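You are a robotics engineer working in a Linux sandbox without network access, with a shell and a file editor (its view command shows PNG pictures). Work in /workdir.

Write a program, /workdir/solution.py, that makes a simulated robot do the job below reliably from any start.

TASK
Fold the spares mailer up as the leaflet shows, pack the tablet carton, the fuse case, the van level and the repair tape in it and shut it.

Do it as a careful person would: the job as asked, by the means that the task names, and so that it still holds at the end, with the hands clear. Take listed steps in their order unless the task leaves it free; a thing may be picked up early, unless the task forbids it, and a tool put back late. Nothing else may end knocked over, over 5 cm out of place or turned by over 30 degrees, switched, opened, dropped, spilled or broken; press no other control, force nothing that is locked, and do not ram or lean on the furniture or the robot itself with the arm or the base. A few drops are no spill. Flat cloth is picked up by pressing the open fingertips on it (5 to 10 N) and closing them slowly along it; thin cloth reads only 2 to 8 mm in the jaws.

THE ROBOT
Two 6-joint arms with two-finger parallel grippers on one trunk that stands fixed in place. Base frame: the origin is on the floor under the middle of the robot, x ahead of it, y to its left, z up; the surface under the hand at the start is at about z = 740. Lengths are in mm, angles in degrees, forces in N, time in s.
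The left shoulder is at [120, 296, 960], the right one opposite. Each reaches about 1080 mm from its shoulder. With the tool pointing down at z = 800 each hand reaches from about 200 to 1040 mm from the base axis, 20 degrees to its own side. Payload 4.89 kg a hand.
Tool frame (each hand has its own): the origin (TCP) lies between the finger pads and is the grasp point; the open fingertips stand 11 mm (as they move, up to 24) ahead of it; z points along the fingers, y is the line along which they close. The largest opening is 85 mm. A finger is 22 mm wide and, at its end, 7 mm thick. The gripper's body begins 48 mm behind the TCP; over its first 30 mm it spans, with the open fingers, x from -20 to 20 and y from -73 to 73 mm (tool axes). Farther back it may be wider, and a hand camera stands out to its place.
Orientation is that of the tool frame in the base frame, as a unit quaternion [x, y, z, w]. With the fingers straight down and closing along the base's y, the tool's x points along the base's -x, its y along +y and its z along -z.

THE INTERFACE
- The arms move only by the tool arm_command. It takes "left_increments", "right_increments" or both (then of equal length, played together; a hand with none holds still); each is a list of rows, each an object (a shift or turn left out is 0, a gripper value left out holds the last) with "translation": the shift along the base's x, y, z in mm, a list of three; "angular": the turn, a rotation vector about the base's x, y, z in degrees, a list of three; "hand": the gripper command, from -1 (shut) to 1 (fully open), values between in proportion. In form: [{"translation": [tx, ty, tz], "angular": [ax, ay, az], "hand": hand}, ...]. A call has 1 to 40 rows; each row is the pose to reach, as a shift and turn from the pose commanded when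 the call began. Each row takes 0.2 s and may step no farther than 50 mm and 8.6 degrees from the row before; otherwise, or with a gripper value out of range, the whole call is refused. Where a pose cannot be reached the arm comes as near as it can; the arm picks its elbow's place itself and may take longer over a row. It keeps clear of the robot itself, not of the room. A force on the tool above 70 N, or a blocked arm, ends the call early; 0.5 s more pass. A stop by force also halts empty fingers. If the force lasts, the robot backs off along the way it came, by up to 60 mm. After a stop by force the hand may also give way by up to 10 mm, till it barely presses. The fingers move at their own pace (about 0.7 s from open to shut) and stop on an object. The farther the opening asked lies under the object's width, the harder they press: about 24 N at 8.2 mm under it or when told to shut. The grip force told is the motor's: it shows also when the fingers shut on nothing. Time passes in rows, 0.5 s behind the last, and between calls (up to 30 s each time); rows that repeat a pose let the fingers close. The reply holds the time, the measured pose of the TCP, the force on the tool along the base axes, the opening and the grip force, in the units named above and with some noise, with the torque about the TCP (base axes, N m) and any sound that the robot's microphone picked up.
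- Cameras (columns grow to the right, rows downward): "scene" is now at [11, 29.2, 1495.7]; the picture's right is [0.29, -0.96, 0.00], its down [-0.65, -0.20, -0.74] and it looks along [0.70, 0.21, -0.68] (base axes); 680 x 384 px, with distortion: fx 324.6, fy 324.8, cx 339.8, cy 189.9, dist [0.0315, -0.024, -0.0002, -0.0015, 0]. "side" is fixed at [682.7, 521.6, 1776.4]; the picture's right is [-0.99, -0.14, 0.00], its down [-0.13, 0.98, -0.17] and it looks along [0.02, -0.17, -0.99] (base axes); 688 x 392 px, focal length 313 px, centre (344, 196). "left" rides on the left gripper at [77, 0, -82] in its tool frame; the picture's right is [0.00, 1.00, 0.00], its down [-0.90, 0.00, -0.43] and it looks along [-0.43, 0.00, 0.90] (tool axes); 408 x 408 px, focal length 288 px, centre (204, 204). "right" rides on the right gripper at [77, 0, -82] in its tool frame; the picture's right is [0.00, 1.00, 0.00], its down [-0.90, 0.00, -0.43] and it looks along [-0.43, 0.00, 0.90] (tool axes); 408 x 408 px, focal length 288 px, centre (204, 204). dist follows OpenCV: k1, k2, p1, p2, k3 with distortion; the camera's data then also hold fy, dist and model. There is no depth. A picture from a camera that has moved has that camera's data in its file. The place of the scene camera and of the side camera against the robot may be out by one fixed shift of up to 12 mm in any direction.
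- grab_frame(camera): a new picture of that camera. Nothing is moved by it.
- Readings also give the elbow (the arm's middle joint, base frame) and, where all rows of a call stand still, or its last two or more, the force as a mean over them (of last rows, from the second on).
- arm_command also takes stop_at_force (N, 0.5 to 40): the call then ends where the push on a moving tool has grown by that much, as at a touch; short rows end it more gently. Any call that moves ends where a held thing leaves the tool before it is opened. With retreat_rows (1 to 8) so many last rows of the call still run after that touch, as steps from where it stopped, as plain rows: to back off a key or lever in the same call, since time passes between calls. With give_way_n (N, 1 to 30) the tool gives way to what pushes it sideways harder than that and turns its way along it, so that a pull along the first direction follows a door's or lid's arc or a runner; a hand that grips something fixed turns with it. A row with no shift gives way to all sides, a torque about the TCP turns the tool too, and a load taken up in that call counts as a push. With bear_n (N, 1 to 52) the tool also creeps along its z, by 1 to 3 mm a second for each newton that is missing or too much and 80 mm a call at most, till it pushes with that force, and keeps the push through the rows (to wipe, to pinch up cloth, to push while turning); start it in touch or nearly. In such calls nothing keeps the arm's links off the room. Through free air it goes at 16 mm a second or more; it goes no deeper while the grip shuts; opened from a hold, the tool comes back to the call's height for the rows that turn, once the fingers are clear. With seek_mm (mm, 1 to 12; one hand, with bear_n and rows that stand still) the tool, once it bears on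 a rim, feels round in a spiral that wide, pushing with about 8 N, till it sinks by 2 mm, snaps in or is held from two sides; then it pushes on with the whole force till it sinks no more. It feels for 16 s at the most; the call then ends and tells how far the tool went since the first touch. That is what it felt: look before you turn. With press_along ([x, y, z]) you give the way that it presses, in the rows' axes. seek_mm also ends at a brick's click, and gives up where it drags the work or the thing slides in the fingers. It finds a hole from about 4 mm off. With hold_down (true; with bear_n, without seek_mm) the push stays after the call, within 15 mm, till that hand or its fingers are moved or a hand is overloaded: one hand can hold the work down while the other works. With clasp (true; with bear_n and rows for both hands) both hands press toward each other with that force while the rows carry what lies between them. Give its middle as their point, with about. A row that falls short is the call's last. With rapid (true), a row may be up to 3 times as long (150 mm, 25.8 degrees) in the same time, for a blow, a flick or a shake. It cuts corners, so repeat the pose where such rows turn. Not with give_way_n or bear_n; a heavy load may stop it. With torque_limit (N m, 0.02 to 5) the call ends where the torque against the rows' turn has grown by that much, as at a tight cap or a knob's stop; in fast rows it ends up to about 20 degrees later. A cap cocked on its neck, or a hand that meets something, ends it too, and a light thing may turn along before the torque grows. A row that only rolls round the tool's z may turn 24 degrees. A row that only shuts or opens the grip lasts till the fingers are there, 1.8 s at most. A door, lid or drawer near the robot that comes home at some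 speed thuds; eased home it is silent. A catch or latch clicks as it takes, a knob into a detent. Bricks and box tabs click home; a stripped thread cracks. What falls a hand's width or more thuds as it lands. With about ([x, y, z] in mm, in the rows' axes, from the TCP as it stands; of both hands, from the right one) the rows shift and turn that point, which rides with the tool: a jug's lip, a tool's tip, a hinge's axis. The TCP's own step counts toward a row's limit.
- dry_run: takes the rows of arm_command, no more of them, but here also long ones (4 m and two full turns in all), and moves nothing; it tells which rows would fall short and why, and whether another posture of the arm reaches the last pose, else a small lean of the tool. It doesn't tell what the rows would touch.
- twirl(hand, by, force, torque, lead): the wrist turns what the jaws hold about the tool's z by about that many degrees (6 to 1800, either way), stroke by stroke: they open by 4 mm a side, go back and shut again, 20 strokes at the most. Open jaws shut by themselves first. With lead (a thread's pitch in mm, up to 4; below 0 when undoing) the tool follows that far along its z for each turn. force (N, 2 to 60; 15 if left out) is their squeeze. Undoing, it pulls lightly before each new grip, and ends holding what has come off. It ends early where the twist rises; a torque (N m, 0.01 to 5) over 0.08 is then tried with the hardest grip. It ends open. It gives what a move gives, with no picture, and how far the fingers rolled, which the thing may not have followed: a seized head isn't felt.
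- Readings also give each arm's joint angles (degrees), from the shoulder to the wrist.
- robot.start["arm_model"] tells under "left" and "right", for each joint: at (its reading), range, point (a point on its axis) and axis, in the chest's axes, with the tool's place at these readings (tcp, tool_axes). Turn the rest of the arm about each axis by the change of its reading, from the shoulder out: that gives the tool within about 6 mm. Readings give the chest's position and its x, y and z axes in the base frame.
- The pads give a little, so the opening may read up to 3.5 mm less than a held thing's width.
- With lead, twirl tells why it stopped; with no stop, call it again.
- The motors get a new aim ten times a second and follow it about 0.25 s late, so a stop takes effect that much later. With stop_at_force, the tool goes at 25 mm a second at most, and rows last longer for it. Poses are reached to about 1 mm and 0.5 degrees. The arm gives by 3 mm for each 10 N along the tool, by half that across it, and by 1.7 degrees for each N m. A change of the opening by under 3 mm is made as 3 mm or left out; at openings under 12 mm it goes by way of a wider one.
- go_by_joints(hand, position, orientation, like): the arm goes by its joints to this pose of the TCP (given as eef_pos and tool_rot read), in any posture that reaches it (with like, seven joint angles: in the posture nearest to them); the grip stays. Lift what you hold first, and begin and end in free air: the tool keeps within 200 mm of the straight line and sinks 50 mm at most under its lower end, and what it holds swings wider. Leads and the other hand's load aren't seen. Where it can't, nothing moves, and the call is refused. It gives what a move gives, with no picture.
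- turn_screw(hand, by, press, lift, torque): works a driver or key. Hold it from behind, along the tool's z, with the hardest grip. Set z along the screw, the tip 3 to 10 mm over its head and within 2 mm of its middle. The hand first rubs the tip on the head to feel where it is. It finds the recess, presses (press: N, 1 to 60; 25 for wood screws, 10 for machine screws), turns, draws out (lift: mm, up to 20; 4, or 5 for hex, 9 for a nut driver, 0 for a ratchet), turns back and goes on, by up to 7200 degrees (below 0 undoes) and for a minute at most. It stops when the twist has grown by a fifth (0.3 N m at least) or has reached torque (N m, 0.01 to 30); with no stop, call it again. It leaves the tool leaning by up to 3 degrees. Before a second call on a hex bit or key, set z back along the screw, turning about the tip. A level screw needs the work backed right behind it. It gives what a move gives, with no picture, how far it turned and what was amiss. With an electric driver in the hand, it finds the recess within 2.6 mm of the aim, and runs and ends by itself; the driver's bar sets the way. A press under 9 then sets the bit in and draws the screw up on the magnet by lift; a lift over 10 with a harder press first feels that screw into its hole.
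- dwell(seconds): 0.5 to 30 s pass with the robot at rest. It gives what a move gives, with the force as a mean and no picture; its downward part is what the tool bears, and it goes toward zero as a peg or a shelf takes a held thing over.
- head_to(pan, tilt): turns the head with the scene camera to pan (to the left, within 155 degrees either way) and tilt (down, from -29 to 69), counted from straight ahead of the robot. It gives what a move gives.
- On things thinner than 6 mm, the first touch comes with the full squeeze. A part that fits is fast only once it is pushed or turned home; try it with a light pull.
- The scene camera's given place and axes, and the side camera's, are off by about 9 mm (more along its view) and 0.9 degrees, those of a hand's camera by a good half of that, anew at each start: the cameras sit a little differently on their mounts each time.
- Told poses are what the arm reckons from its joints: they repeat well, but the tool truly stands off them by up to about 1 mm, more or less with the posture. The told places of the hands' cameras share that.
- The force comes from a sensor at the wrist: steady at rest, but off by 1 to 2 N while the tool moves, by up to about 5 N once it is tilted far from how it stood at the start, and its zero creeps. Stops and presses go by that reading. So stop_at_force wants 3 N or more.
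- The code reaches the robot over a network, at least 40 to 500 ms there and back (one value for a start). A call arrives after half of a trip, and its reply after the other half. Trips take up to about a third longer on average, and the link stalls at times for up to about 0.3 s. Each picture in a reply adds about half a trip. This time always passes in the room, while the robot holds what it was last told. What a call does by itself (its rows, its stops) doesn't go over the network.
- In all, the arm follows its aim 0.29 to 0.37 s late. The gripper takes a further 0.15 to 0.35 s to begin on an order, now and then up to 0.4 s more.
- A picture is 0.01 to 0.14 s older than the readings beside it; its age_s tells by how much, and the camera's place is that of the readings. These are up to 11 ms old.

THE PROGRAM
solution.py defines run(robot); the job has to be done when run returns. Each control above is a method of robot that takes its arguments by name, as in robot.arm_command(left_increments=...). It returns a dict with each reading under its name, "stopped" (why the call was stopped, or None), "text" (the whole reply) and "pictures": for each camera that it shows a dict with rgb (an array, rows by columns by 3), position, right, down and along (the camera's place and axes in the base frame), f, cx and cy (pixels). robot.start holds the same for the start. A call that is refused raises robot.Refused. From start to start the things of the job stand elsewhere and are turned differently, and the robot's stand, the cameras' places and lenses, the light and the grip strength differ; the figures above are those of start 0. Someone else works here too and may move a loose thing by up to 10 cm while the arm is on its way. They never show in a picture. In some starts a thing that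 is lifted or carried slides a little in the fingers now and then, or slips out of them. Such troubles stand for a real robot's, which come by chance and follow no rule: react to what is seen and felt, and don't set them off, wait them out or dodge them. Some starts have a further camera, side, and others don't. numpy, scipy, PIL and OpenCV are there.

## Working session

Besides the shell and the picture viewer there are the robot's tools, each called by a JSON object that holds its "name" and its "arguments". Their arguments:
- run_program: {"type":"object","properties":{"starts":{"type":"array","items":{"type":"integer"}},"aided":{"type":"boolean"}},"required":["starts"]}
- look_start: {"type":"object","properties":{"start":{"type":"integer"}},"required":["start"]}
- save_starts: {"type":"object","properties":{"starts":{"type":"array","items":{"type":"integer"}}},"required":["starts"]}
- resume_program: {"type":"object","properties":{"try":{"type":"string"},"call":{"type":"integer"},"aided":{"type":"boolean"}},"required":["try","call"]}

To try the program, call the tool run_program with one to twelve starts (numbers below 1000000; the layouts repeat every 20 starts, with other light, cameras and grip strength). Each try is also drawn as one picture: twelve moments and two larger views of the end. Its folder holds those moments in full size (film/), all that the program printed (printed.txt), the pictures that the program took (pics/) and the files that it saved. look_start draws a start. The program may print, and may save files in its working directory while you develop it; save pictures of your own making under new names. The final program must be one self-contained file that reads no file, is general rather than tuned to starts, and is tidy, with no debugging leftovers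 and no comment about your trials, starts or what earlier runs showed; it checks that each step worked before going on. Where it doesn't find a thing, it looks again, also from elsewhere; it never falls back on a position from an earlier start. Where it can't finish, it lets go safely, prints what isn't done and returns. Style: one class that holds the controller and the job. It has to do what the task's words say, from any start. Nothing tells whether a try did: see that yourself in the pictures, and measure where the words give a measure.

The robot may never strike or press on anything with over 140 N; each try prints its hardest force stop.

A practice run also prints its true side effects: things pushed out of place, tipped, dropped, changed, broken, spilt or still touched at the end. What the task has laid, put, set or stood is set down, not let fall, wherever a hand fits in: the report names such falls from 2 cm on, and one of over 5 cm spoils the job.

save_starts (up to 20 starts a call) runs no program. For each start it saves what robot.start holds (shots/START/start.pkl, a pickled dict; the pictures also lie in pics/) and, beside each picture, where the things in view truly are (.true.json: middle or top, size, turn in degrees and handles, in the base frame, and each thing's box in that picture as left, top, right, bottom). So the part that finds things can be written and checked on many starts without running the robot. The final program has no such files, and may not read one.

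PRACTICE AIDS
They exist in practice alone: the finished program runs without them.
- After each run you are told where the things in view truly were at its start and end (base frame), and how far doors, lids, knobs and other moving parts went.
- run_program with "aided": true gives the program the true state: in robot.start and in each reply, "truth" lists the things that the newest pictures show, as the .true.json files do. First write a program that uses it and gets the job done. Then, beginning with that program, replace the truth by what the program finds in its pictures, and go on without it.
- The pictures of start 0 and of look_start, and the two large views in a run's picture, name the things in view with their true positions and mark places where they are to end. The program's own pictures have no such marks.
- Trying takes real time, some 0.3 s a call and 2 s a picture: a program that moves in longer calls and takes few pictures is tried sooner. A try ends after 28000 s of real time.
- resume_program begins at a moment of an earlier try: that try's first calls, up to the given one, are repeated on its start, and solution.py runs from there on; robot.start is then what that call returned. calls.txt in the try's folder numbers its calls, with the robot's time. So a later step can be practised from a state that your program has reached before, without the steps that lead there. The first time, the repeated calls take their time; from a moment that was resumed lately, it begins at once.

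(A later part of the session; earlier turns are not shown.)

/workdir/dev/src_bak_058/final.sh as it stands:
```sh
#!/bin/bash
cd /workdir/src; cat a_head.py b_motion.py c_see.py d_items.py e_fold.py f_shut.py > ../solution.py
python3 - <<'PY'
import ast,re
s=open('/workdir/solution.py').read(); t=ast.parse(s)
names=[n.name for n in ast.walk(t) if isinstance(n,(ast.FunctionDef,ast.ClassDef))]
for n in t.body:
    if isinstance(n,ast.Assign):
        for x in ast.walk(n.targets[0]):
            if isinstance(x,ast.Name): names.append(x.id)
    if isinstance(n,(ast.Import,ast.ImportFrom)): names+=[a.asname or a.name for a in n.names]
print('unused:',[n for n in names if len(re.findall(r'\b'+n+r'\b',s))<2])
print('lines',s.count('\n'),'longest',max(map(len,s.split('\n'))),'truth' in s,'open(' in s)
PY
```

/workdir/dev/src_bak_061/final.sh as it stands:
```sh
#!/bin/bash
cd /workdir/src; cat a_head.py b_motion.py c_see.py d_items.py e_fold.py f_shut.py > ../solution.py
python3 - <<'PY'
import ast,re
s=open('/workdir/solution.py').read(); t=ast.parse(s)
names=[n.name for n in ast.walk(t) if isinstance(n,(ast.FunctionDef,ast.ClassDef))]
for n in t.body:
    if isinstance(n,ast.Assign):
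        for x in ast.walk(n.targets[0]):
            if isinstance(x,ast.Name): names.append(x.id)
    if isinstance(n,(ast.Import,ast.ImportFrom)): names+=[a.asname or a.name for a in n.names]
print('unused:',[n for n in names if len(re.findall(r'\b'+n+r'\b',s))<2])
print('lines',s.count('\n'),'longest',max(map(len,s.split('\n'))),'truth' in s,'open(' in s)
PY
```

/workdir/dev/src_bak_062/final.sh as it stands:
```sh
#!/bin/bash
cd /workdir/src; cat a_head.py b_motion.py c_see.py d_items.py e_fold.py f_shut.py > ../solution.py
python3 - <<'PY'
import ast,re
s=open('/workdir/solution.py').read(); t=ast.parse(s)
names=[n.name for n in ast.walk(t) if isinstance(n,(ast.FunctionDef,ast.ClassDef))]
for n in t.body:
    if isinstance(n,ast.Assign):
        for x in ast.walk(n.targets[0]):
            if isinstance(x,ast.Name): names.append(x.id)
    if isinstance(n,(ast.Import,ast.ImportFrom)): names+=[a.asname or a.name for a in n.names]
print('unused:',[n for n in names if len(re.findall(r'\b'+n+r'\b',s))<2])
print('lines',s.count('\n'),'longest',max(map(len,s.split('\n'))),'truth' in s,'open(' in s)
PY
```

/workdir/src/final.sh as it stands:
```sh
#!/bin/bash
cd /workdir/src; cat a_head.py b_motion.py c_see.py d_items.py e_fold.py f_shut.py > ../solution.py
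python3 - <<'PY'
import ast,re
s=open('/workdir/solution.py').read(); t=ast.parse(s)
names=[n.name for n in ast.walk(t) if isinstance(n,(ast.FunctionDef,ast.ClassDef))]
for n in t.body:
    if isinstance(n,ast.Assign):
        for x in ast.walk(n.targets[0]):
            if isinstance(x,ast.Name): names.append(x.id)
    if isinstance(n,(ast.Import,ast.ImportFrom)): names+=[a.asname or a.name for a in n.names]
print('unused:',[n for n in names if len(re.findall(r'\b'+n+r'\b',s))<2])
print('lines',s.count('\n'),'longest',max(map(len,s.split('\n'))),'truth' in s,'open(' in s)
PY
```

```bash
cd /workdir; for n in 267 269 251; do echo == $n; grep -n -B5 -A8 "Trying" runs/062_start$n/log.txt | cut -c1-200; done
```

```text
== 267
7-53 t76 track l True 0.33 moved 0 off [ 0.6 -0.4] -0.3 tilt 0 
8-56 t81 sight fc True [0.9 0.8] 1
9-60 t85 sight fc True [0.7 0.5] 1
10-63 t91 pick['fuse case', 'left']   | L [-0.  0. -0.] 44.0 R [ 0.  0. -0.] 85.1
11-65 t98 set_down['fuse case', 'left', 20]   | L [-0. -0.  0.] 44.0 R [ 0. -1. -0.] 85.1
12:Trying again: the fuse case slipped out.
13-70 t107 sight fc False [272.7 666.5] -87
14-73 t110 sight fc False [272.7 666.5] -87
15-79 t120 sight fc True [ 0.8 -1.3] 0
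16-83 t125 sight fc True [ 0.3 -0.3] 0
17-86 t131 pick['fuse case', 'right']   | L [-1. -0.  0.] 85.1 R [ 0. -0. -1.] 44.0
18-90 t139 set_down['fuse case', 'right', 20]   | L [-0. -0.  1.] 85.1 R [-1.  0. -1.] 64.1
19-94 t147 sight vl True [0.7 1.2] 0
20-99 t157 sight vl True [ 0.7 -2. ] 0
--
63-253 t514 track l True 0.32 moved 2 off [-0.1 -3.4] -0.5 tilt 0 lwt=84 liw=95
64-256 t519 sight tc True [ 1.1 -0. ] 0
65-260 t522 sight tc True [1.1 0.4] 0
66-   STOP 264 stopped in row 1 (left hand): the held thing left the tool; the commanded pose is now the measured one pick/carry_in
67-265 t530 pick['tablet carton', 'left']   | L [-0.  2.  2.] 37.2 R [ 0. -0. -0.] 85.1
68:Trying again: the tablet carton was not gripped.
69-270 t537 track l True 0.31 moved 0 off [-0.2 -2.9] -0.4 tilt 0 lwt=84 liw=95
70-273 t542 sight tc True [ 1.1 -0.6] 1
71-277 t546 sight tc True [ 1.3 -0.2] 1
72-280 t552 pick['tablet carton', 'left']   | L [-0.  0.  1.] 45.1 R [-0. -1.  0.] 85.1
73-286 t565 set_down['tablet carton', 'left', 7]   | L [-0.  0. -0.] 52.4 R [-0.  0. -0.] 85.1
74-289 t569 track l True 0.32 moved 0 off [-0.9 -3. ] -0.3 tilt 0 lwt=84 liw=95
75-289 t569 in tc [-32.   4.] [-31.7   3.7  12. ] yaw 0 tilt 0
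76-293 t577 track r True 0.34 moved 1 off [-1.6 -3.1] 0.3 tilt 0 
== 269
34-150 t293 sight fc True [-2.2 -2.8] 0
35-150 t293 draw_nearer['fuse case']   | L [ 0. -0.  0.] 85.2 R [-0. -1.  0.] 85.2
36-154 t297 sight fc True [-7.6 -0.5] 0
37-157 t302 pick['fuse case', 'right']   | L [ 0. -0.  0.] 85.2 R [-0.  1. -0.] 46.5
38-   STOP 158 stopped in row 11 (right hand): the held thing left the tool; the commanded pose is now the measured one haul/set_aside
39:Trying again: the fuse case slipped out.
40-164 t313 sight fc False [ 130.4 -209.5] -29
41-167 t316 sight fc False [ 130.4 -209.5] -29
42-173 t327 sight fc True [-2.2  0.1] 0
43-177 t333 sight fc True [-2.7 -2.5] 0
44-180 t339 pick['fuse case', 'left']   | L [ 1.  0. -1.] 44.0 R [ 0. -0. -0.] 85.2
45-184 t347 set_down['fuse case', 'left', 20]   | L [ 0.  0. -0.] 63.9 R [ 0.  0. -0.] 85.2
46-188 t355 track r True 0.25 moved 0 off [-2.   1.3] -0.0 tilt 0 rfe=94
47-190 t362 pinch['right', 'front wall']   | L [ 0. -0.  0.] 63.9 R [ 0. -2.  1.] 2.8
== 251
7-53 t93 track l True 0.34 moved 0 off [-0.4  0.1] -0.3 tilt 0 
8-56 t98 sight vl True [-0.7  0.9] -1
9-61 t111 sight vl True [-0.2  1.8] 0
10-   STOP 64 stopped in row 3 (right hand): the held thing left the tool; the commanded pose is now the measured one pick/set_aside
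11-66 t122 pick['van level', 'right']   | L [ 0. -0.  0.] 85.2 R [ 0. -0.  2.] 30.0
12:Trying again: the van level was not gripped.
13-72 t135 sight vl True [-0.8  0.3] 0
14-77 t147 sight vl True [-0.7  1.8] 0
15-80 t154 pick['van level', 'right']   | L [ 1. -0. -0.] 85.2 R [ 0. -0. -0.] 43.9
16-84 t164 set_down['van level', 'right', 20]   | L [ 0. -0.  0.] 85.2 R [-0.  0. -0.] 64.1
17-88 t172 sight rt True [ 0.1 -0. ] 7
18-93 t184 sight rt True [0.9 1.1] -20
19-96 t192 pick['repair tape', 'right']   | L [ 1. -1.  0.] 85.2 R [ 1.  0. -1.] 49.7
20-100 t202 set_down['repair tape', 'right', 20]   | L [ 0. -0.  0.] 85.2 R [ 0. -0. -0.] 70.1
```

```bash
cd /workdir; src/final.sh; python3 -m pyflakes solution.py 2>&1 | head; cp solution.py dev/solution_063.py; grep -n "#" solution.py | grep -v "# ---" | cut -c1-170
```

```text
unused: ['__init__']
lines 1614 longest 147 False False
python3.13: No module named pyflakes
27:# The x and z of the upper front edge of the beam that carries both arms.
34:# In the mailer's frame: where its front wall is taken, and the plane of its upright lid.
37:# How steeply the hand comes in to take the flat front wall, and how far its shutting jaws shove the blank.
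39:# The mailer's heading at the place of work: its front wall faces the robot.
42:# Things to pack: length, width and height.
50:# Where each is set down in the mailer: two layers of two, clear of the lid's flaps.
58:# A pose of the TCP, with the opening of the jaws and the length of a row on the way there.
60:# A way to take a thing: how awkward it is, the hand's pose and the width between the pads.
354:        # The table: its near corner, the ways along and in from its front edge, its depth and what stands on it.
356:        # The mailer: its place, its creases and the last picture it was found in.
359:        # The place and heading of each thing that is still to be packed, and which may have fallen on their faces.
423:                # At the end of its reach an arm may have no way out but the one that it came by.
571:        # The leaflet leans back over the table behind its foot.
711:            # Edges that fall together in the picture count only once.
740:                # The far edges are those of the top; the near ones take in a side, too, if it is lit.
851:        # The head has misplaced the leaflet by as much as the things, which the hands have now measured.
909:                # At the end of the arm's reach: toward the nearest corner, but not so near that the thing would tip.
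932:            # From so near, the fingers may hide its outline: a look from above then has to do.
1008:        # Until the blank has been fetched, the left side is kept for it.
1087:                # Wide of the lid's wing, which the camera would brush as the hand turns.
1228:        # Held far past square for a while, the wall will stay standing.
1361:            # The inner layer only goes down if the pads can slide on the outer one, so the grip is eased to 18 N.
1365:                # The tabs have only caught in their slots: the fingertips press them home by the wall's top.
1400:            # So it will stand if it is let go before it has latched.
1524:        # The rim of the open tray looks much like a shut lid, but the contents show.
1535:        # Bent well past what it needs, the flap afterwards resists too little to push the mailer back.
1552:            # Under a lid that is partly down, a push on the flap would slide the mailer back.
```

{"name": "run_program", "arguments": {"starts": [280,281,282,283,284,285,286,287,288,289,290,291]}}

```text
start 280: the program ran to its end; ended at 792 s after 374 calls; force stops 0; side effects: none; picture: runs/063_start280/film.png
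truly, at the start (base frame, mm): spares mailer middle [752.0, 404.0, 741.0], turned -103.0 degrees; tablet carton middle [1111.0, 372.0, 749.0], turned -134.0 degrees; spares mailer inside top [756.0, 403.0, 743.0], turned -103.0 degrees; fuse case middle [925.0, 605.0, 749.0], turned 14.0 degrees; van level middle [775.0, 108.0, 748.0], turned 84.0 degrees; repair tape middle [590.0, 99.0, 749.0], turned 19.0 degrees; spares mailer front wall middle [669.0, 423.0, 741.0], turned to 0.0 degrees (shut 90.0, open 0.0); spares mailer left front ear middle [697.0, 540.0, 741.0], turned to -0.0 degrees (shut 90.0, open 0.0); spares mailer right front ear middle [642.0, 306.0, 741.0], turned to -0.0 degrees (shut 90.0, open 0.0); spares mailer left outer wall middle [781.0, 528.0, 741.0], turned to -0.0 degrees (shut 90.0, open 0.0); spares mailer left wall top middle [789.0, 559.0, 741.0], turned to 0.0 degrees (shut 90.0, open 0.0); spares mailer right inner wall middle [707.0, 217.0, 741.0], turned to 0.0 degrees (shut 90.0, open 0.0); spares mailer right outer wall middle [722.0, 279.0, 741.0], turned to -0.0 degrees (shut 90.0, open 0.0); spares mailer left inner wall middle [796.0, 590.0, 741.0], turned to 0.0 degrees (shut 90.0, open 0.0); spares mailer right wall top middle [715.0, 248.0, 741.0], turned to 0.0 degrees (shut 90.0, open 0.0); spares mailer back wall middle [835.0, 384.0, 741.0], turned to -0.0 degrees (shut 90.0, open 0.0)
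truly, at the end (base frame, mm): spares mailer middle [493.0, 59.0, 741.0], turned -90.0 degrees; tablet carton middle [499.0, 92.0, 752.0], turned -180.0 degrees; spares mailer inside top [497.0, 59.0, 743.0], turned -90.0 degrees; fuse case middle [500.0, 27.0, 752.0], turned 0.0 degrees; van level middle [503.0, 91.0, 770.0], turned 0.0 degrees; repair tape middle [500.0, 26.0, 770.0], turned -26.0 degrees; spares mailer right wall top middle [492.0, -36.0, 800.0], turned to 82.1 degrees (shut 90.0, open 0.0); spares mailer right front ear middle [460.0, -36.0, 769.0], turned to 89.5 degrees (shut 90.0, open 0.0); spares mailer right outer wall middle [492.0, -40.0, 771.0], turned to 89.6 degrees (shut 90.0, open 0.0); spares mailer right inner wall middle [492.0, -33.0, 772.0], turned to 97.1 degrees (shut 90.0, open 0.0); spares mailer right lid wing middle [492.0, -28.0, 776.0], turned to 90.0 degrees (shut 90.0, open 0.0); spares mailer right back ear middle [523.0, -37.0, 769.0], turned to 89.5 degrees (shut 90.0, open 0.0)
truly, parts that move: spares mailer front wall turns from 90 (shut) to 0 (open) degrees: 0 at the start, 0 to 139.3 on the way, 89.3 at the end; spares mailer left front ear turns from 90 (shut) to 0 (open) degrees: -0 at the start, -6.7 to 160.8 on the way, 89.5 at the end; spares mailer right front ear turns from 90 (shut) to 0 (open) degrees: -0 at the start, -6.7 to 162 on the way, 89.5 at the end; spares mailer left outer wall turns from 90 (shut) to 0 (open) degrees: -0 at the start, -0 to 90 on the way, 89.6 at the end; spares mailer left wall top turns from 90 (shut) to 0 (open) degrees: 0 at the start, 0 to 98.3 on the way, 83.1 at the end; spares mailer right inner wall turns from 90 (shut) to 0 (open) degrees: 0 at the start, 0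 to 109.5 on the way, 97.1 at the end; spares mailer right outer wall turns from 90 (shut) to 0 (open) degrees: -0 at the start, -0 to 90.3 on the way, 89.6 at the end; spares mailer left inner wall turns from 90 (shut) to 0 (open) degrees: 0 at the start, 0 to 108 on the way, 96.2 at the end
The mailer is folded, packed and shut.

start 281: the program ran to its end; ended at 815 s after 384 calls; force stops 0; side effects: none; picture: runs/063_start281/film.png
truly, at the start (base frame, mm): spares mailer middle [755.0, 407.0, 741.0], turned -130.0 degrees; tablet carton middle [1003.0, 647.0, 749.0], turned 34.0 degrees; spares mailer inside top [758.0, 405.0, 743.0], turned -130.0 degrees; fuse case middle [1089.0, 455.0, 749.0], turned 41.0 degrees; van level middle [657.0, 154.0, 748.0], turned 85.0 degrees; repair tape middle [651.0, 16.0, 749.0], turned -153.0 degrees; spares mailer right inner wall middle [631.0, 261.0, 741.0], turned to 0.0 degrees (shut 90.0, open 0.0); spares mailer front wall middle [690.0, 463.0, 741.0], turned to 0.0 degrees (shut 90.0, open 0.0); spares mailer right front ear middle [613.0, 371.0, 741.0], turned to -0.0 degrees (shut 90.0, open 0.0); spares mailer right wall top middle [651.0, 286.0, 741.0], turned to 0.0 degrees (shut 90.0, open 0.0); spares mailer right back ear middle [741.0, 262.0, 741.0], turned to 0.0 degrees (shut 90.0, open 0.0); spares mailer right outer wall middle [672.0, 310.0, 741.0], turned to -0.0 degrees (shut 90.0, open 0.0); spares mailer right lid wing middle [814.0, 214.0, 741.0], turned to 0.0 degrees (shut 90.0, open 0.0); spares mailer left front ear middle [768.0, 553.0, 741.0], turned to -0.0 degrees (shut 90.0, open 0.0)
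truly, at the end (base frame, mm): spares mailer middle [444.0, 69.0, 741.0], turned -91.0 degrees; tablet carton middle [451.0, 102.0, 752.0], turned -1.0 degrees; spares mailer inside top [448.0, 69.0, 743.0], turned -91.0 degrees; fuse case middle [453.0, 38.0, 752.0], turned -1.0 degrees; van level middle [454.0, 103.0, 770.0], turned -1.0 degrees; repair tape middle [450.0, 37.0, 770.0], turned 168.0 degrees; spares mailer right wall top middle [442.0, -26.0, 800.0], turned to 81.6 degrees (shut 90.0, open 0.0); spares mailer right outer wall middle [442.0, -29.0, 771.0], turned to 89.6 degrees (shut 90.0, open 0.0); spares mailer right front ear middle [410.0, -26.0, 769.0], turned to 89.5 degrees (shut 90.0, open 0.0); spares mailer right inner wall middle [442.0, -22.0, 772.0], turned to 97.6 degrees (shut 90.0, open 0.0); spares mailer right lid wing middle [443.0, -17.0, 776.0], turned to 93.1 degrees (shut 90.0, open 0.0); spares mailer right back ear middle [473.0, -26.0, 769.0], turned to 89.5 degrees (shut 90.0, open 0.0)
truly, parts that move: spares mailer right inner wall turns from 90 (shut) to 0 (open) degrees: 0 at the start, 0 to 109.1 on the way, 97.6 at the end; spares mailer front wall turns from 90 (shut) to 0 (open) degrees: 0 at the start, 0 to 139.2 on the way, 89.3 at the end; spares mailer right front ear turns from 90 (shut) to 0 (open) degrees: -0 at the start, -6.5 to 161.4 on the way, 89.5 at the end; spares mailer right wall top turns from 90 (shut) to 0 (open) degrees: 0 at the start, 0 to 90 on the way, 81.6 at the end; spares mailer right back ear turns from 90 (shut) to 0 (open) degrees: 0 at the start, 0 to 160.5 on the way, 89.5 at the end; spares mailer right outer wall turns from 90 (shut) to 0 (open) degrees: -0 at the start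, -0 to 90.3 on the way, 89.6 at the end; spares mailer right lid wing turns from 90 (shut) to 0 (open) degrees: 0 at the start, 0 to 160.1 on the way, 93.1 at the end; spares mailer left front ear turns from 90 (shut) to 0 (open) degrees: -0 at the start, -6.5 to 163.3 on the way, 89.5 at the end
Trying again: the fuse case has been moved.
The mailer is folded, packed and shut.

start 282: the program ran to its end; ended at 831 s after 400 calls; force stops 0; side effects: none; picture: runs/063_start282/film.png
truly, at the start (base frame, mm): spares mailer middle [722.0, 390.0, 741.0], turned -141.0 degrees; tablet carton middle [1099.0, 363.0, 749.0], turned -91.0 degrees; spares mailer inside top [725.0, 387.0, 743.0], turned -141.0 degrees; fuse case middle [1061.0, 462.0, 749.0], turned 27.0 degrees; van level middle [583.0, 65.0, 748.0], turned 17.0 degrees; repair tape middle [775.0, 46.0, 749.0], turned -178.0 degrees; spares mailer right front ear middle [576.0, 379.0, 741.0], turned to -0.0 degrees (shut 90.0, open 0.0); spares mailer right lid wing middle [746.0, 189.0, 741.0], turned to 0.0 degrees (shut 90.0, open 0.0); spares mailer right inner wall middle [574.0, 268.0, 741.0], turned to 0.0 degrees (shut 90.0, open 0.0); spares mailer front wall middle [668.0, 456.0, 741.0], turned to 0.0 degrees (shut 90.0, open 0.0); spares mailer right back ear middle [683.0, 249.0, 741.0], turned to 0.0 degrees (shut 90.0, open 0.0); spares mailer right wall top middle [598.0, 288.0, 741.0], turned to 0.0 degrees (shut 90.0, open 0.0); spares mailer right outer wall middle [623.0, 309.0, 741.0], turned to -0.0 degrees (shut 90.0, open 0.0)
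truly, at the end (base frame, mm): spares mailer middle [485.0, 39.0, 741.0], turned -90.0 degrees; tablet carton middle [492.0, 72.0, 752.0], turned 0.0 degrees; spares mailer inside top [489.0, 39.0, 743.0], turned -90.0 degrees; fuse case middle [495.0, 7.0, 752.0], turned 0.0 degrees; van level middle [494.0, 73.0, 770.0], turned -1.0 degrees; repair tape middle [492.0, 8.0, 770.0], turned 149.0 degrees; spares mailer right wall top middle [484.0, -56.0, 800.0], turned to 82.0 degrees (shut 90.0, open 0.0); spares mailer right front ear middle [452.0, -56.0, 769.0], turned to 89.5 degrees (shut 90.0, open 0.0); spares mailer right outer wall middle [484.0, -60.0, 771.0], turned to 89.6 degrees (shut 90.0, open 0.0); spares mailer right inner wall middle [484.0, -52.0, 772.0], turned to 97.2 degrees (shut 90.0, open 0.0); spares mailer right lid wing middle [485.0, -47.0, 776.0], turned to 93.2 degrees (shut 90.0, open 0.0); spares mailer right back ear middle [515.0, -56.0, 769.0], turned to 89.5 degrees (shut 90.0, open 0.0)
truly, parts that move: spares mailer right front ear turns from 90 (shut) to 0 (open) degrees: -0 at the start, -7 to 162.1 on the way, 89.5 at the end; spares mailer right lid wing turns from 90 (shut) to 0 (open) degrees: 0 at the start, 0 to 160.7 on the way, 93.2 at the end; spares mailer right inner wall turns from 90 (shut) to 0 (open) degrees: 0 at the start, 0 to 110 on the way, 97.2 at the end; spares mailer front wall turns from 90 (shut) to 0 (open) degrees: 0 at the start, 0 to 139.8 on the way, 89.3 at the end; spares mailer right back ear turns from 90 (shut) to 0 (open) degrees: 0 at the start, 0 to 160.5 on the way, 89.5 at the end; spares mailer right wall top turns from 90 (shut) to 0 (open) degrees: 0 at the start, 0 to 93.7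 on the way, 82 at the end; spares mailer right outer wall turns from 90 (shut) to 0 (open) degrees: -0 at the start, -0 to 90.3 on the way, 89.6 at the end; spares mailer left front ear turns from 90 (shut) to 0 (open) degrees: -0 at the start, -7 to 163.8 on the way, 89.5 at the end
The mailer is folded, packed and shut.

start 283: the program ran to its end; ended at 841 s after 402 calls; force stops 0; side effects: none; picture: runs/063_start283/film.png
truly, at the start (base frame, mm): spares mailer middle [722.0, 257.0, 741.0], turned -96.0 degrees; tablet carton middle [1092.0, 431.0, 749.0], turned -130.0 degrees; spares mailer inside top [726.0, 257.0, 743.0], turned -96.0 degrees; fuse case middle [918.0, 428.0, 749.0], turned -116.0 degrees; van level middle [601.0, 60.0, 748.0], turned -62.0 degrees; repair tape middle [793.0, 46.0, 749.0], turned 62.0 degrees; spares mailer left front ear middle [651.0, 385.0, 741.0], turned to -0.0 degrees (shut 90.0, open 0.0); spares mailer left inner wall middle [742.0, 448.0, 741.0], turned to 0.0 degrees (shut 90.0, open 0.0); spares mailer left wall top middle [739.0, 416.0, 741.0], turned to 0.0 degrees (shut 90.0, open 0.0); spares mailer left outer wall middle [735.0, 384.0, 741.0], turned to -0.0 degrees (shut 90.0, open 0.0); spares mailer left back ear middle [818.0, 368.0, 741.0], turned to 0.0 degrees (shut 90.0, open 0.0); spares mailer front wall middle [637.0, 266.0, 741.0], turned to 0.0 degrees (shut 90.0, open 0.0); spares mailer right inner wall middle [701.0, 67.0, 741.0], turned to 0.0 degrees (shut 90.0, open 0.0); spares mailer right front ear middle [625.0, 147.0, 741.0], turned to -0.0 degrees (shut 90.0, open 0.0); spares mailer right wall top middle [705.0, 98.0, 741.0], turned to 0.0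 degrees (shut 90.0, open 0.0); spares mailer right outer wall middle [708.0, 131.0, 741.0], turned to -0.0 degrees (shut 90.0, open 0.0)
truly, at the end (base frame, mm): spares mailer middle [477.0, 59.0, 741.0], turned -90.0 degrees; tablet carton middle [482.0, 91.0, 752.0], turned 180.0 degrees; spares mailer inside top [481.0, 59.0, 743.0], turned -90.0 degrees; fuse case middle [482.0, 26.0, 752.0], turned -180.0 degrees; van level middle [486.0, 91.0, 770.0], turned -1.0 degrees; repair tape middle [483.0, 26.0, 770.0], turned 29.0 degrees; spares mailer right wall top middle [476.0, -36.0, 800.0], turned to 82.0 degrees (shut 90.0, open 0.0); spares mailer right outer wall middle [476.0, -39.0, 771.0], turned to 89.6 degrees (shut 90.0, open 0.0); spares mailer right front ear middle [444.0, -36.0, 770.0], turned to 89.5 degrees (shut 90.0, open 0.0); spares mailer right inner wall middle [476.0, -32.0, 772.0], turned to 97.2 degrees (shut 90.0, open 0.0); spares mailer right lid wing middle [477.0, -28.0, 776.0], turned to 91.1 degrees (shut 90.0, open 0.0); spares mailer right back ear middle [507.0, -36.0, 769.0], turned to 89.5 degrees (shut 90.0, open 0.0)
truly, parts that move: spares mailer left front ear turns from 90 (shut) to 0 (open) degrees: -0 at the start, -7.8 to 163.5 on the way, 89.5 at the end; spares mailer left inner wall turns from 90 (shut) to 0 (open) degrees: 0 at the start, 0 to 108.2 on the way, 95.4 at the end; spares mailer left wall top turns from 90 (shut) to 0 (open) degrees: 0 at the start, 0 to 98.2 on the way, 83.8 at the end; spares mailer left outer wall turns from 90 (shut) to 0 (open) degrees: -0 at the start, -0 to 89.9 on the way, 89.5 at the end; spares mailer left back ear turns from 90 (shut) to 0 (open) degrees: 0 at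 the start, -0.6 to 157.8 on the way, 89.5 at the end; spares mailer front wall turns from 90 (shut) to 0 (open) degrees: 0 at the start, 0 to 140.1 on the way, 89.2 at the end; spares mailer right inner wall turns from 90 (shut) to 0 (open) degrees: 0 at the start, 0 to 103.2 on the way, 97.2 at the end; spares mailer right front ear turns from 90 (shut) to 0 (open) degrees: -0 at the start, -7.8 to 163 on the way, 89.5 at the end
Trying again: the fuse case has been moved.
The mailer is folded, packed and shut.

start 284: the program ran to its end; ended at 916 s after 431 calls; force stops 0; side effects: none; picture: runs/063_start284/film.png
truly, at the start (base frame, mm): spares mailer middle [779.0, 151.0, 741.0], turned -173.0 degrees; tablet carton middle [1025.0, -16.0, 749.0], turned 1.0 degrees; spares mailer inside top [779.0, 147.0, 743.0], turned -173.0 degrees; fuse case middle [1059.0, 198.0, 749.0], turned 129.0 degrees; van level middle [467.0, 126.0, 748.0], turned -37.0 degrees; repair tape middle [583.0, -121.0, 749.0], turned -21.0 degrees; leaflet middle [740.0, -310.0, 873.0], turned -178.0 degrees; spares mailer right lid wing middle [692.0, -31.0, 741.0], turned to 0.0 degrees (shut 90.0, open 0.0); spares mailer tuck flap middle [810.0, -96.0, 741.0], turned to -0.0 degrees (shut 90.0, open 0.0); spares mailer lid middle [800.0, -17.0, 741.0], turned to -0.0 degrees (shut 90.0, open 0.0); spares mailer right back ear middle [670.0, 53.0, 741.0], turned to 0.0 degrees (shut 90.0, open 0.0); spares mailer right front ear middle [649.0, 220.0, 741.0], turned to -0.0 degrees (shut 90.0, open 0.0); spares mailer back wall middle [789.0, 66.0, 741.0], turned to -0.0 degrees (shut 90.0, open 0.0); spares mailer front wall middle [768.0,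 236.0, 741.0], turned to 0.0 degrees (shut 90.0, open 0.0); spares mailer right inner wall middle [588.0, 128.0, 741.0], turned to 0.0 degrees (shut 90.0, open 0.0); spares mailer right wall top middle [620.0, 132.0, 741.0], turned to 0.0 degrees (shut 90.0, open 0.0)
truly, at the end (base frame, mm): spares mailer middle [424.0, 97.0, 741.0], turned -91.0 degrees; tablet carton middle [430.0, 129.0, 752.0], turned -1.0 degrees; spares mailer inside top [428.0, 97.0, 743.0], turned -91.0 degrees; fuse case middle [432.0, 65.0, 752.0], turned 179.0 degrees; van level middle [434.0, 131.0, 770.0], turned 178.0 degrees; repair tape middle [432.0, 66.0, 770.0], turned 22.0 degrees; leaflet middle [740.0, -310.0, 873.0], turned -178.0 degrees; spares mailer right wall top middle [423.0, 2.0, 800.0], turned to 80.7 degrees (shut 90.0, open 0.0); spares mailer right outer wall middle [423.0, -1.0, 771.0], turned to 89.6 degrees (shut 90.0, open 0.0); spares mailer right inner wall middle [423.0, 6.0, 772.0], turned to 98.5 degrees (shut 90.0, open 0.0); spares mailer right front ear middle [391.0, 3.0, 770.0], turned to 89.5 degrees (shut 90.0, open 0.0); spares mailer right back ear middle [454.0, 2.0, 769.0], turned to 89.5 degrees (shut 90.0, open 0.0); spares mailer right lid wing middle [423.0, 10.0, 776.0], turned to 89.0 degrees (shut 90.0, open 0.0)
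truly, parts that move: spares mailer right lid wing turns from 90 (shut) to 0 (open) degrees: 0 at the start, 0 to 156.7 on the way, 89 at the end; spares mailer tuck flap turns from 90 (shut) to 0 (open) degrees: -0 at the start, -0 to 133.3 on the way, 88.3 at the end; spares mailer lid turns from 90 (shut) to 0 (open) degrees: -0 at the start, -0.8 to 91.2 on the way, 91.2 at the end; spares mailer right back ear turns from 90 (shut) to 0 (open) degrees: 0 at the start, 0 to 157.6 on the way, 89.5 at the end; spares mailer right front ear turns from 90 (shut) to 0 (open) degrees: -0 at the start, -6.6 to 163.4 on the way, 89.5 at the end; spares mailer back wall turns from 90 (shut) to 0 (open) degrees: -0 at the start, -0 to 91.3 on the way, 91.2 at the end; spares mailer front wall turns from 90 (shut) to 0 (open) degrees: 0 at the start, 0 to 139.2 on the way, 89.2 at the end; spares mailer right inner wall turns from 90 (shut) to 0 (open) degrees: 0 at the start, 0 to 110.3 on the way, 98.5 at the end
Trying again: something is in the way of the tablet carton.
Trying again: the van level slipped out.
The mailer is folded, packed and shut.

start 285: the program ran to its end; ended at 775 s after 367 calls; force stops 0; side effects: none; picture: runs/063_start285/film.png
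truly, at the start (base frame, mm): spares mailer middle [722.0, 352.0, 741.0], turned -156.0 degrees; tablet carton middle [1018.0, 422.0, 749.0], turned 132.0 degrees; spares mailer inside top [724.0, 349.0, 743.0], turned -156.0 degrees; fuse case middle [1097.0, 458.0, 749.0], turned 133.0 degrees; van level middle [542.0, 132.0, 748.0], turned -18.0 degrees; repair tape middle [844.0, -36.0, 749.0], turned 134.0 degrees; spares mailer right front ear middle [579.0, 380.0, 741.0], turned to -0.0 degrees (shut 90.0, open 0.0); spares mailer right wall top middle [576.0, 287.0, 741.0], turned to 0.0 degrees (shut 90.0, open 0.0); spares mailer right inner wall middle [547.0, 274.0, 741.0], turned to 0.0 degrees (shut 90.0, open 0.0); spares mailer right outer wall middle [606.0, 300.0, 741.0], turned to -0.0 degrees (shut 90.0, open 0.0); spares mailer front wall middle [688.0, 430.0, 741.0], turned to 0.0 degrees (shut 90.0, open 0.0); spares mailer right lid wing middle [693.0, 153.0, 741.0], turned to 0.0 degrees (shut 90.0, open 0.0); spares mailer right back ear middle [647.0, 227.0, 741.0], turned to 0.0 degrees (shut 90.0, open 0.0); spares mailer left front ear middle [797.0, 478.0, 741.0], turned to -0.0 degrees (shut 90.0, open 0.0); spares mailer back wall middle [757.0, 274.0, 741.0], turned to -0.0 degrees (shut 90.0, open 0.0); spares mailer tuck flap middle [824.0, 125.0, 741.0], turned to -0.0 degrees (shut 90.0, open 0.0)
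truly, at the end (base frame, mm): spares mailer middle [490.0, 59.0, 741.0], turned -89.0 degrees; tablet carton middle [496.0, 93.0, 752.0], turned -179.0 degrees; spares mailer inside top [494.0, 59.0, 743.0], turned -89.0 degrees; fuse case middle [499.0, 28.0, 752.0], turned -179.0 degrees; van level middle [498.0, 92.0, 770.0], turned 2.0 degrees; repair tape middle [498.0, 27.0, 770.0], turned 108.0 degrees; spares mailer right wall top middle [492.0, -36.0, 800.0], turned to 81.9 degrees (shut 90.0, open 0.0); spares mailer right front ear middle [460.0, -37.0, 769.0], turned to 89.5 degrees (shut 90.0, open 0.0); spares mailer right outer wall middle [492.0, -39.0, 771.0], turned to 89.6 degrees (shut 90.0, open 0.0); spares mailer right inner wall middle [492.0, -32.0, 772.0], turned to 97.3 degrees (shut 90.0, open 0.0); spares mailer right lid wing middle [492.0, -27.0, 776.0], turned to 92.0 degrees (shut 90.0, open 0.0); spares mailer right back ear middle [523.0, -35.0, 769.0], turned to 89.5 degrees (shut 90.0, open 0.0)
truly, parts that move: spares mailer right front ear turns from 90 (shut) to 0 (open) degrees: -0 at the start, -6.9 to 159.9 on the way, 89.5 at the end; spares mailer right wall top turns from 90 (shut) to 0 (open) degrees: 0 at the start, 0 to 91.6 on the way, 81.9 at the end; spares mailer right inner wall turns from 90 (shut) to 0 (open) degrees: 0 at the start, 0 to 110.3 on the way, 97.3 at the end; spares mailer right outer wall turns from 90 (shut) to 0 (open) degrees: -0 at the start, -0 to 90.3 on the way, 89.6 at the end; spares mailer front wall turns from 90 (shut) to 0 (open) degrees: 0 at the start, 0 to 139.7 on the way, 89.3 at the end; spares mailer right lid wing turns from 90 (shut) to 0 (open) degrees: 0 at the start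, 0 to 157.6 on the way, 92 at the end; spares mailer right back ear turns from 90 (shut) to 0 (open) degrees: 0 at the start, 0 to 160.4 on the way, 89.5 at the end; spares mailer left front ear turns from 90 (shut) to 0 (open) degrees: -0 at the start, -6.9 to 163.7 on the way, 89.5 at the end
The mailer is folded, packed and shut.

start 286: the program ran to its end; ended at 954 s after 430 calls; force stops 0; side effects: none; picture: runs/063_start286/film.png
truly, at the start (base frame, mm): spares mailer middle [793.0, 153.0, 741.0], turned -172.0 degrees; tablet carton middle [1019.0, -23.0, 749.0], turned -120.0 degrees; spares mailer inside top [794.0, 149.0, 743.0], turned -172.0 degrees; fuse case middle [1080.0, 147.0, 749.0], turned -123.0 degrees; van level middle [421.0, -6.0, 748.0], turned -75.0 degrees; repair tape middle [610.0, -25.0, 749.0], turned 78.0 degrees; spares mailer right front ear middle [663.0, 220.0, 741.0], turned to -0.0 degrees (shut 90.0, open 0.0); spares mailer front wall middle [782.0, 238.0, 741.0], turned to 0.0 degrees (shut 90.0, open 0.0); spares mailer right lid wing middle [709.0, -30.0, 741.0], turned to 0.0 degrees (shut 90.0, open 0.0); spares mailer right outer wall middle [667.0, 136.0, 741.0], turned to -0.0 degrees (shut 90.0, open 0.0); spares mailer right wall top middle [635.0, 132.0, 741.0], turned to 0.0 degrees (shut 90.0, open 0.0); spares mailer right back ear middle [686.0, 54.0, 741.0], turned to 0.0 degrees (shut 90.0, open 0.0); spares mailer right inner wall middle [603.0, 127.0, 741.0], turned to 0.0 degrees (shut 90.0, open 0.0); spares mailer left front ear middle [900.0, 253.0, 741.0], turned to -0.0 degrees (shut 90.0, open 0.0); spares mailer tuck flap middle [827.0, -94.0, 741.0], turned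 to -0.0 degrees (shut 90.0, open 0.0); spares mailer lid middle [816.0, -15.0, 741.0], turned to -0.0 degrees (shut 90.0, open 0.0)
truly, at the end (base frame, mm): spares mailer middle [506.0, 80.0, 741.0], turned -90.0 degrees; tablet carton middle [513.0, 111.0, 752.0], turned 180.0 degrees; spares mailer inside top [510.0, 80.0, 743.0], turned -90.0 degrees; fuse case middle [514.0, 47.0, 752.0], turned -1.0 degrees; van level middle [518.0, 111.0, 770.0], turned -180.0 degrees; repair tape middle [516.0, 46.0, 770.0], turned 9.0 degrees; spares mailer right wall top middle [505.0, -16.0, 800.0], turned to 81.5 degrees (shut 90.0, open 0.0); spares mailer right front ear middle [473.0, -15.0, 770.0], turned to 89.5 degrees (shut 90.0, open 0.0); spares mailer right outer wall middle [505.0, -19.0, 771.0], turned to 89.6 degrees (shut 90.0, open 0.0); spares mailer right inner wall middle [505.0, -12.0, 772.0], turned to 97.7 degrees (shut 90.0, open 0.0); spares mailer right lid wing middle [506.0, -7.0, 776.0], turned to 91.7 degrees (shut 90.0, open 0.0); spares mailer right back ear middle [536.0, -16.0, 769.0], turned to 89.5 degrees (shut 90.0, open 0.0)
truly, parts that move: spares mailer right front ear turns from 90 (shut) to 0 (open) degrees: -0 at the start, -6.7 to 164.5 on the way, 89.5 at the end; spares mailer front wall turns from 90 (shut) to 0 (open) degrees: 0 at the start, 0 to 139.3 on the way, 89.2 at the end; spares mailer right lid wing turns from 90 (shut) to 0 (open) degrees: 0 at the start, 0 to 158 on the way, 91.7 at the end; spares mailer right outer wall turns from 90 (shut) to 0 (open) degrees: -0 at the start, -0 to 90.3 on the way, 89.6 at the end; spares mailer right wall top turns from 90 (shut) to 0 (open) degrees: 0 at the start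, 0 to 89.4 on the way, 81.5 at the end; spares mailer right back ear turns from 90 (shut) to 0 (open) degrees: 0 at the start, 0 to 155.8 on the way, 89.5 at the end; spares mailer right inner wall turns from 90 (shut) to 0 (open) degrees: 0 at the start, 0 to 109.2 on the way, 97.7 at the end; spares mailer left front ear turns from 90 (shut) to 0 (open) degrees: -0 at the start, -6.7 to 163.5 on the way, 89.5 at the end
Trying again: the repair tape slipped out.
The mailer is folded, packed and shut.

start 287: the program ran to its end; ended at 815 s after 383 calls; force stops 0; side effects: none; picture: runs/063_start287/film.png
truly, at the start (base frame, mm): spares mailer middle [748.0, 359.0, 741.0], turned -116.0 degrees; tablet carton middle [1058.0, 505.0, 749.0], turned 104.0 degrees; spares mailer inside top [752.0, 358.0, 743.0], turned -116.0 degrees; fuse case middle [946.0, 470.0, 749.0], turned 47.0 degrees; van level middle [572.0, 169.0, 748.0], turned 68.0 degrees; repair tape middle [718.0, 73.0, 749.0], turned 24.0 degrees; spares mailer front wall middle [671.0, 397.0, 741.0], turned to 0.0 degrees (shut 90.0, open 0.0); spares mailer left front ear middle [725.0, 504.0, 741.0], turned to -0.0 degrees (shut 90.0, open 0.0); spares mailer right front ear middle [620.0, 288.0, 741.0], turned to -0.0 degrees (shut 90.0, open 0.0); spares mailer left outer wall middle [804.0, 474.0, 741.0], turned to -0.0 degrees (shut 90.0, open 0.0); spares mailer right inner wall middle [664.0, 187.0, 741.0], turned to 0.0 degrees (shut 90.0, open 0.0); spares mailer left wall top middle [818.0, 503.0, 741.0], turned to 0.0 degrees (shut 90.0, open 0.0); spares mailer left inner wall middle [832.0, 532.0, 741.0], turned to 0.0 degrees (shut 90.0, open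 0.0); spares mailer right wall top middle [678.0, 216.0, 741.0], turned to 0.0 degrees (shut 90.0, open 0.0); spares mailer right outer wall middle [692.0, 245.0, 741.0], turned to -0.0 degrees (shut 90.0, open 0.0)
truly, at the end (base frame, mm): spares mailer middle [496.0, 56.0, 741.0], turned -91.0 degrees; tablet carton middle [502.0, 88.0, 752.0], turned 179.0 degrees; spares mailer inside top [500.0, 56.0, 743.0], turned -91.0 degrees; fuse case middle [500.0, 24.0, 752.0], turned 0.0 degrees; van level middle [504.0, 87.0, 770.0], turned -1.0 degrees; repair tape middle [501.0, 23.0, 770.0], turned -16.0 degrees; spares mailer right wall top middle [494.0, -39.0, 800.0], turned to 81.8 degrees (shut 90.0, open 0.0); spares mailer right front ear middle [462.0, -39.0, 770.0], turned to 89.5 degrees (shut 90.0, open 0.0); spares mailer right outer wall middle [494.0, -43.0, 771.0], turned to 89.6 degrees (shut 90.0, open 0.0); spares mailer right inner wall middle [494.0, -36.0, 772.0], turned to 97.4 degrees (shut 90.0, open 0.0); spares mailer right lid wing middle [494.0, -31.0, 776.0], turned to 90.4 degrees (shut 90.0, open 0.0); spares mailer right back ear middle [525.0, -40.0, 769.0], turned to 89.5 degrees (shut 90.0, open 0.0)
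truly, parts that move: spares mailer front wall turns from 90 (shut) to 0 (open) degrees: 0 at the start, 0 to 139.4 on the way, 89.2 at the end; spares mailer left front ear turns from 90 (shut) to 0 (open) degrees: -0 at the start, -6.7 to 163 on the way, 89.5 at the end; spares mailer right front ear turns from 90 (shut) to 0 (open) degrees: -0 at the start, -6.7 to 160.5 on the way, 89.5 at the end; spares mailer left outer wall turns from 90 (shut) to 0 (open) degrees: -0 at the start, -0 to 90 on the way, 89.5 at the end; spares mailer right inner wall turns from 90 (shut) to 0 (open) degrees: 0 at the start, 0 to 109.6 on the way, 97.4 at the end; spares mailer left wall top turns from 90 (shut) to 0 (open) degrees: 0 at the start, 0 to 98.2 on the way, 83.8 at the end; spares mailer left inner wall turns from 90 (shut) to 0 (open) degrees: 0 at the start, 0 to 109.1 on the way, 95.5 at the end; spares mailer right wall top turns from 90 (shut) to 0 (open) degrees: 0 at the start, 0 to 89.9 on the way, 81.8 at the end
The mailer is folded, packed and shut.

start 288: the program ran to its end; ended at 825 s after 386 calls; force stops 0; side effects: none; picture: runs/063_start288/film.png
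truly, at the start (base frame, mm): spares mailer middle [798.0, 337.0, 741.0], turned -142.0 degrees; tablet carton middle [1061.0, 353.0, 749.0], turned -23.0 degrees; spares mailer inside top [800.0, 333.0, 743.0], turned -142.0 degrees; fuse case middle [1060.0, 580.0, 749.0], turned 15.0 degrees; van level middle [687.0, -17.0, 748.0], turned -139.0 degrees; repair tape middle [698.0, 125.0, 749.0], turned -50.0 degrees; spares mailer right front ear middle [652.0, 328.0, 741.0], turned to -0.0 degrees (shut 90.0, open 0.0); spares mailer front wall middle [745.0, 403.0, 741.0], turned to 0.0 degrees (shut 90.0, open 0.0); spares mailer right inner wall middle [648.0, 218.0, 741.0], turned to 0.0 degrees (shut 90.0, open 0.0); spares mailer left front ear middle [840.0, 477.0, 741.0], turned to -0.0 degrees (shut 90.0, open 0.0); spares mailer right outer wall middle [698.0, 257.0, 741.0], turned to -0.0 degrees (shut 90.0, open 0.0); spares mailer right wall top middle [673.0, 237.0, 741.0], turned to 0.0 degrees (shut 90.0, open 0.0); spares mailer right back ear middle [756.0, 196.0, 741.0], turned to 0.0 degrees (shut 90.0, open 0.0); spares mailer right lid wing middle [819.0, 136.0, 741.0], turned to 0.0 degrees (shut 90.0, open 0.0)
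truly, at the end (base frame, mm): spares mailer middle [502.0, 42.0, 741.0], turned -90.0 degrees; tablet carton middle [507.0, 75.0, 752.0], turned 1.0 degrees; spares mailer inside top [506.0, 42.0, 743.0], turned -90.0 degrees; fuse case middle [511.0, 10.0, 752.0], turned 0.0 degrees; van level middle [511.0, 77.0, 770.0], turned 180.0 degrees; repair tape middle [510.0, 12.0, 770.0], turned -91.0 degrees; spares mailer right wall top middle [502.0, -53.0, 800.0], turned to 82.6 degrees (shut 90.0, open 0.0); spares mailer right front ear middle [470.0, -53.0, 770.0], turned to 89.5 degrees (shut 90.0, open 0.0); spares mailer right outer wall middle [502.0, -56.0, 771.0], turned to 89.6 degrees (shut 90.0, open 0.0); spares mailer right inner wall middle [502.0, -49.0, 772.0], turned to 96.7 degrees (shut 90.0, open 0.0); spares mailer right lid wing middle [503.0, -45.0, 776.0], turned to 90.6 degrees (shut 90.0, open 0.0); spares mailer right back ear middle [533.0, -53.0, 769.0], turned to 89.5 degrees (shut 90.0, open 0.0)
truly, parts that move: spares mailer right front ear turns from 90 (shut) to 0 (open) degrees: -0 at the start, -6.7 to 161.2 on the way, 89.5 at the end; spares mailer front wall turns from 90 (shut) to 0 (open) degrees: 0 at the start, 0 to 139.4 on the way, 89.1 at the end; spares mailer right inner wall turns from 90 (shut) to 0 (open) degrees: 0 at the start, 0 to 108.9 on the way, 96.7 at the end; spares mailer left front ear turns from 90 (shut) to 0 (open) degrees: -0 at the start, -6.7 to 163.1 on the way, 89.5 at the end; spares mailer right outer wall turns from 90 (shut) to 0 (open) degrees: -0 at the start, -0 to 89.9 on the way, 89.6 at the end; spares mailer right wall top turns from 90 (shut) to 0 (open) degrees: 0 at the start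, 0 to 93.3 on the way, 82.6 at the end; spares mailer right back ear turns from 90 (shut) to 0 (open) degrees: 0 at the start, 0 to 162.5 on the way, 89.5 at the end; spares mailer right lid wing turns from 90 (shut) to 0 (open) degrees: 0 at the start, 0 to 158.9 on the way, 90.6 at the end
The mailer is folded, packed and shut.

start 289: the program ran to its end; ended at 891 s after 427 calls; force stops 0; side effects: none; picture: runs/063_start289/film.png
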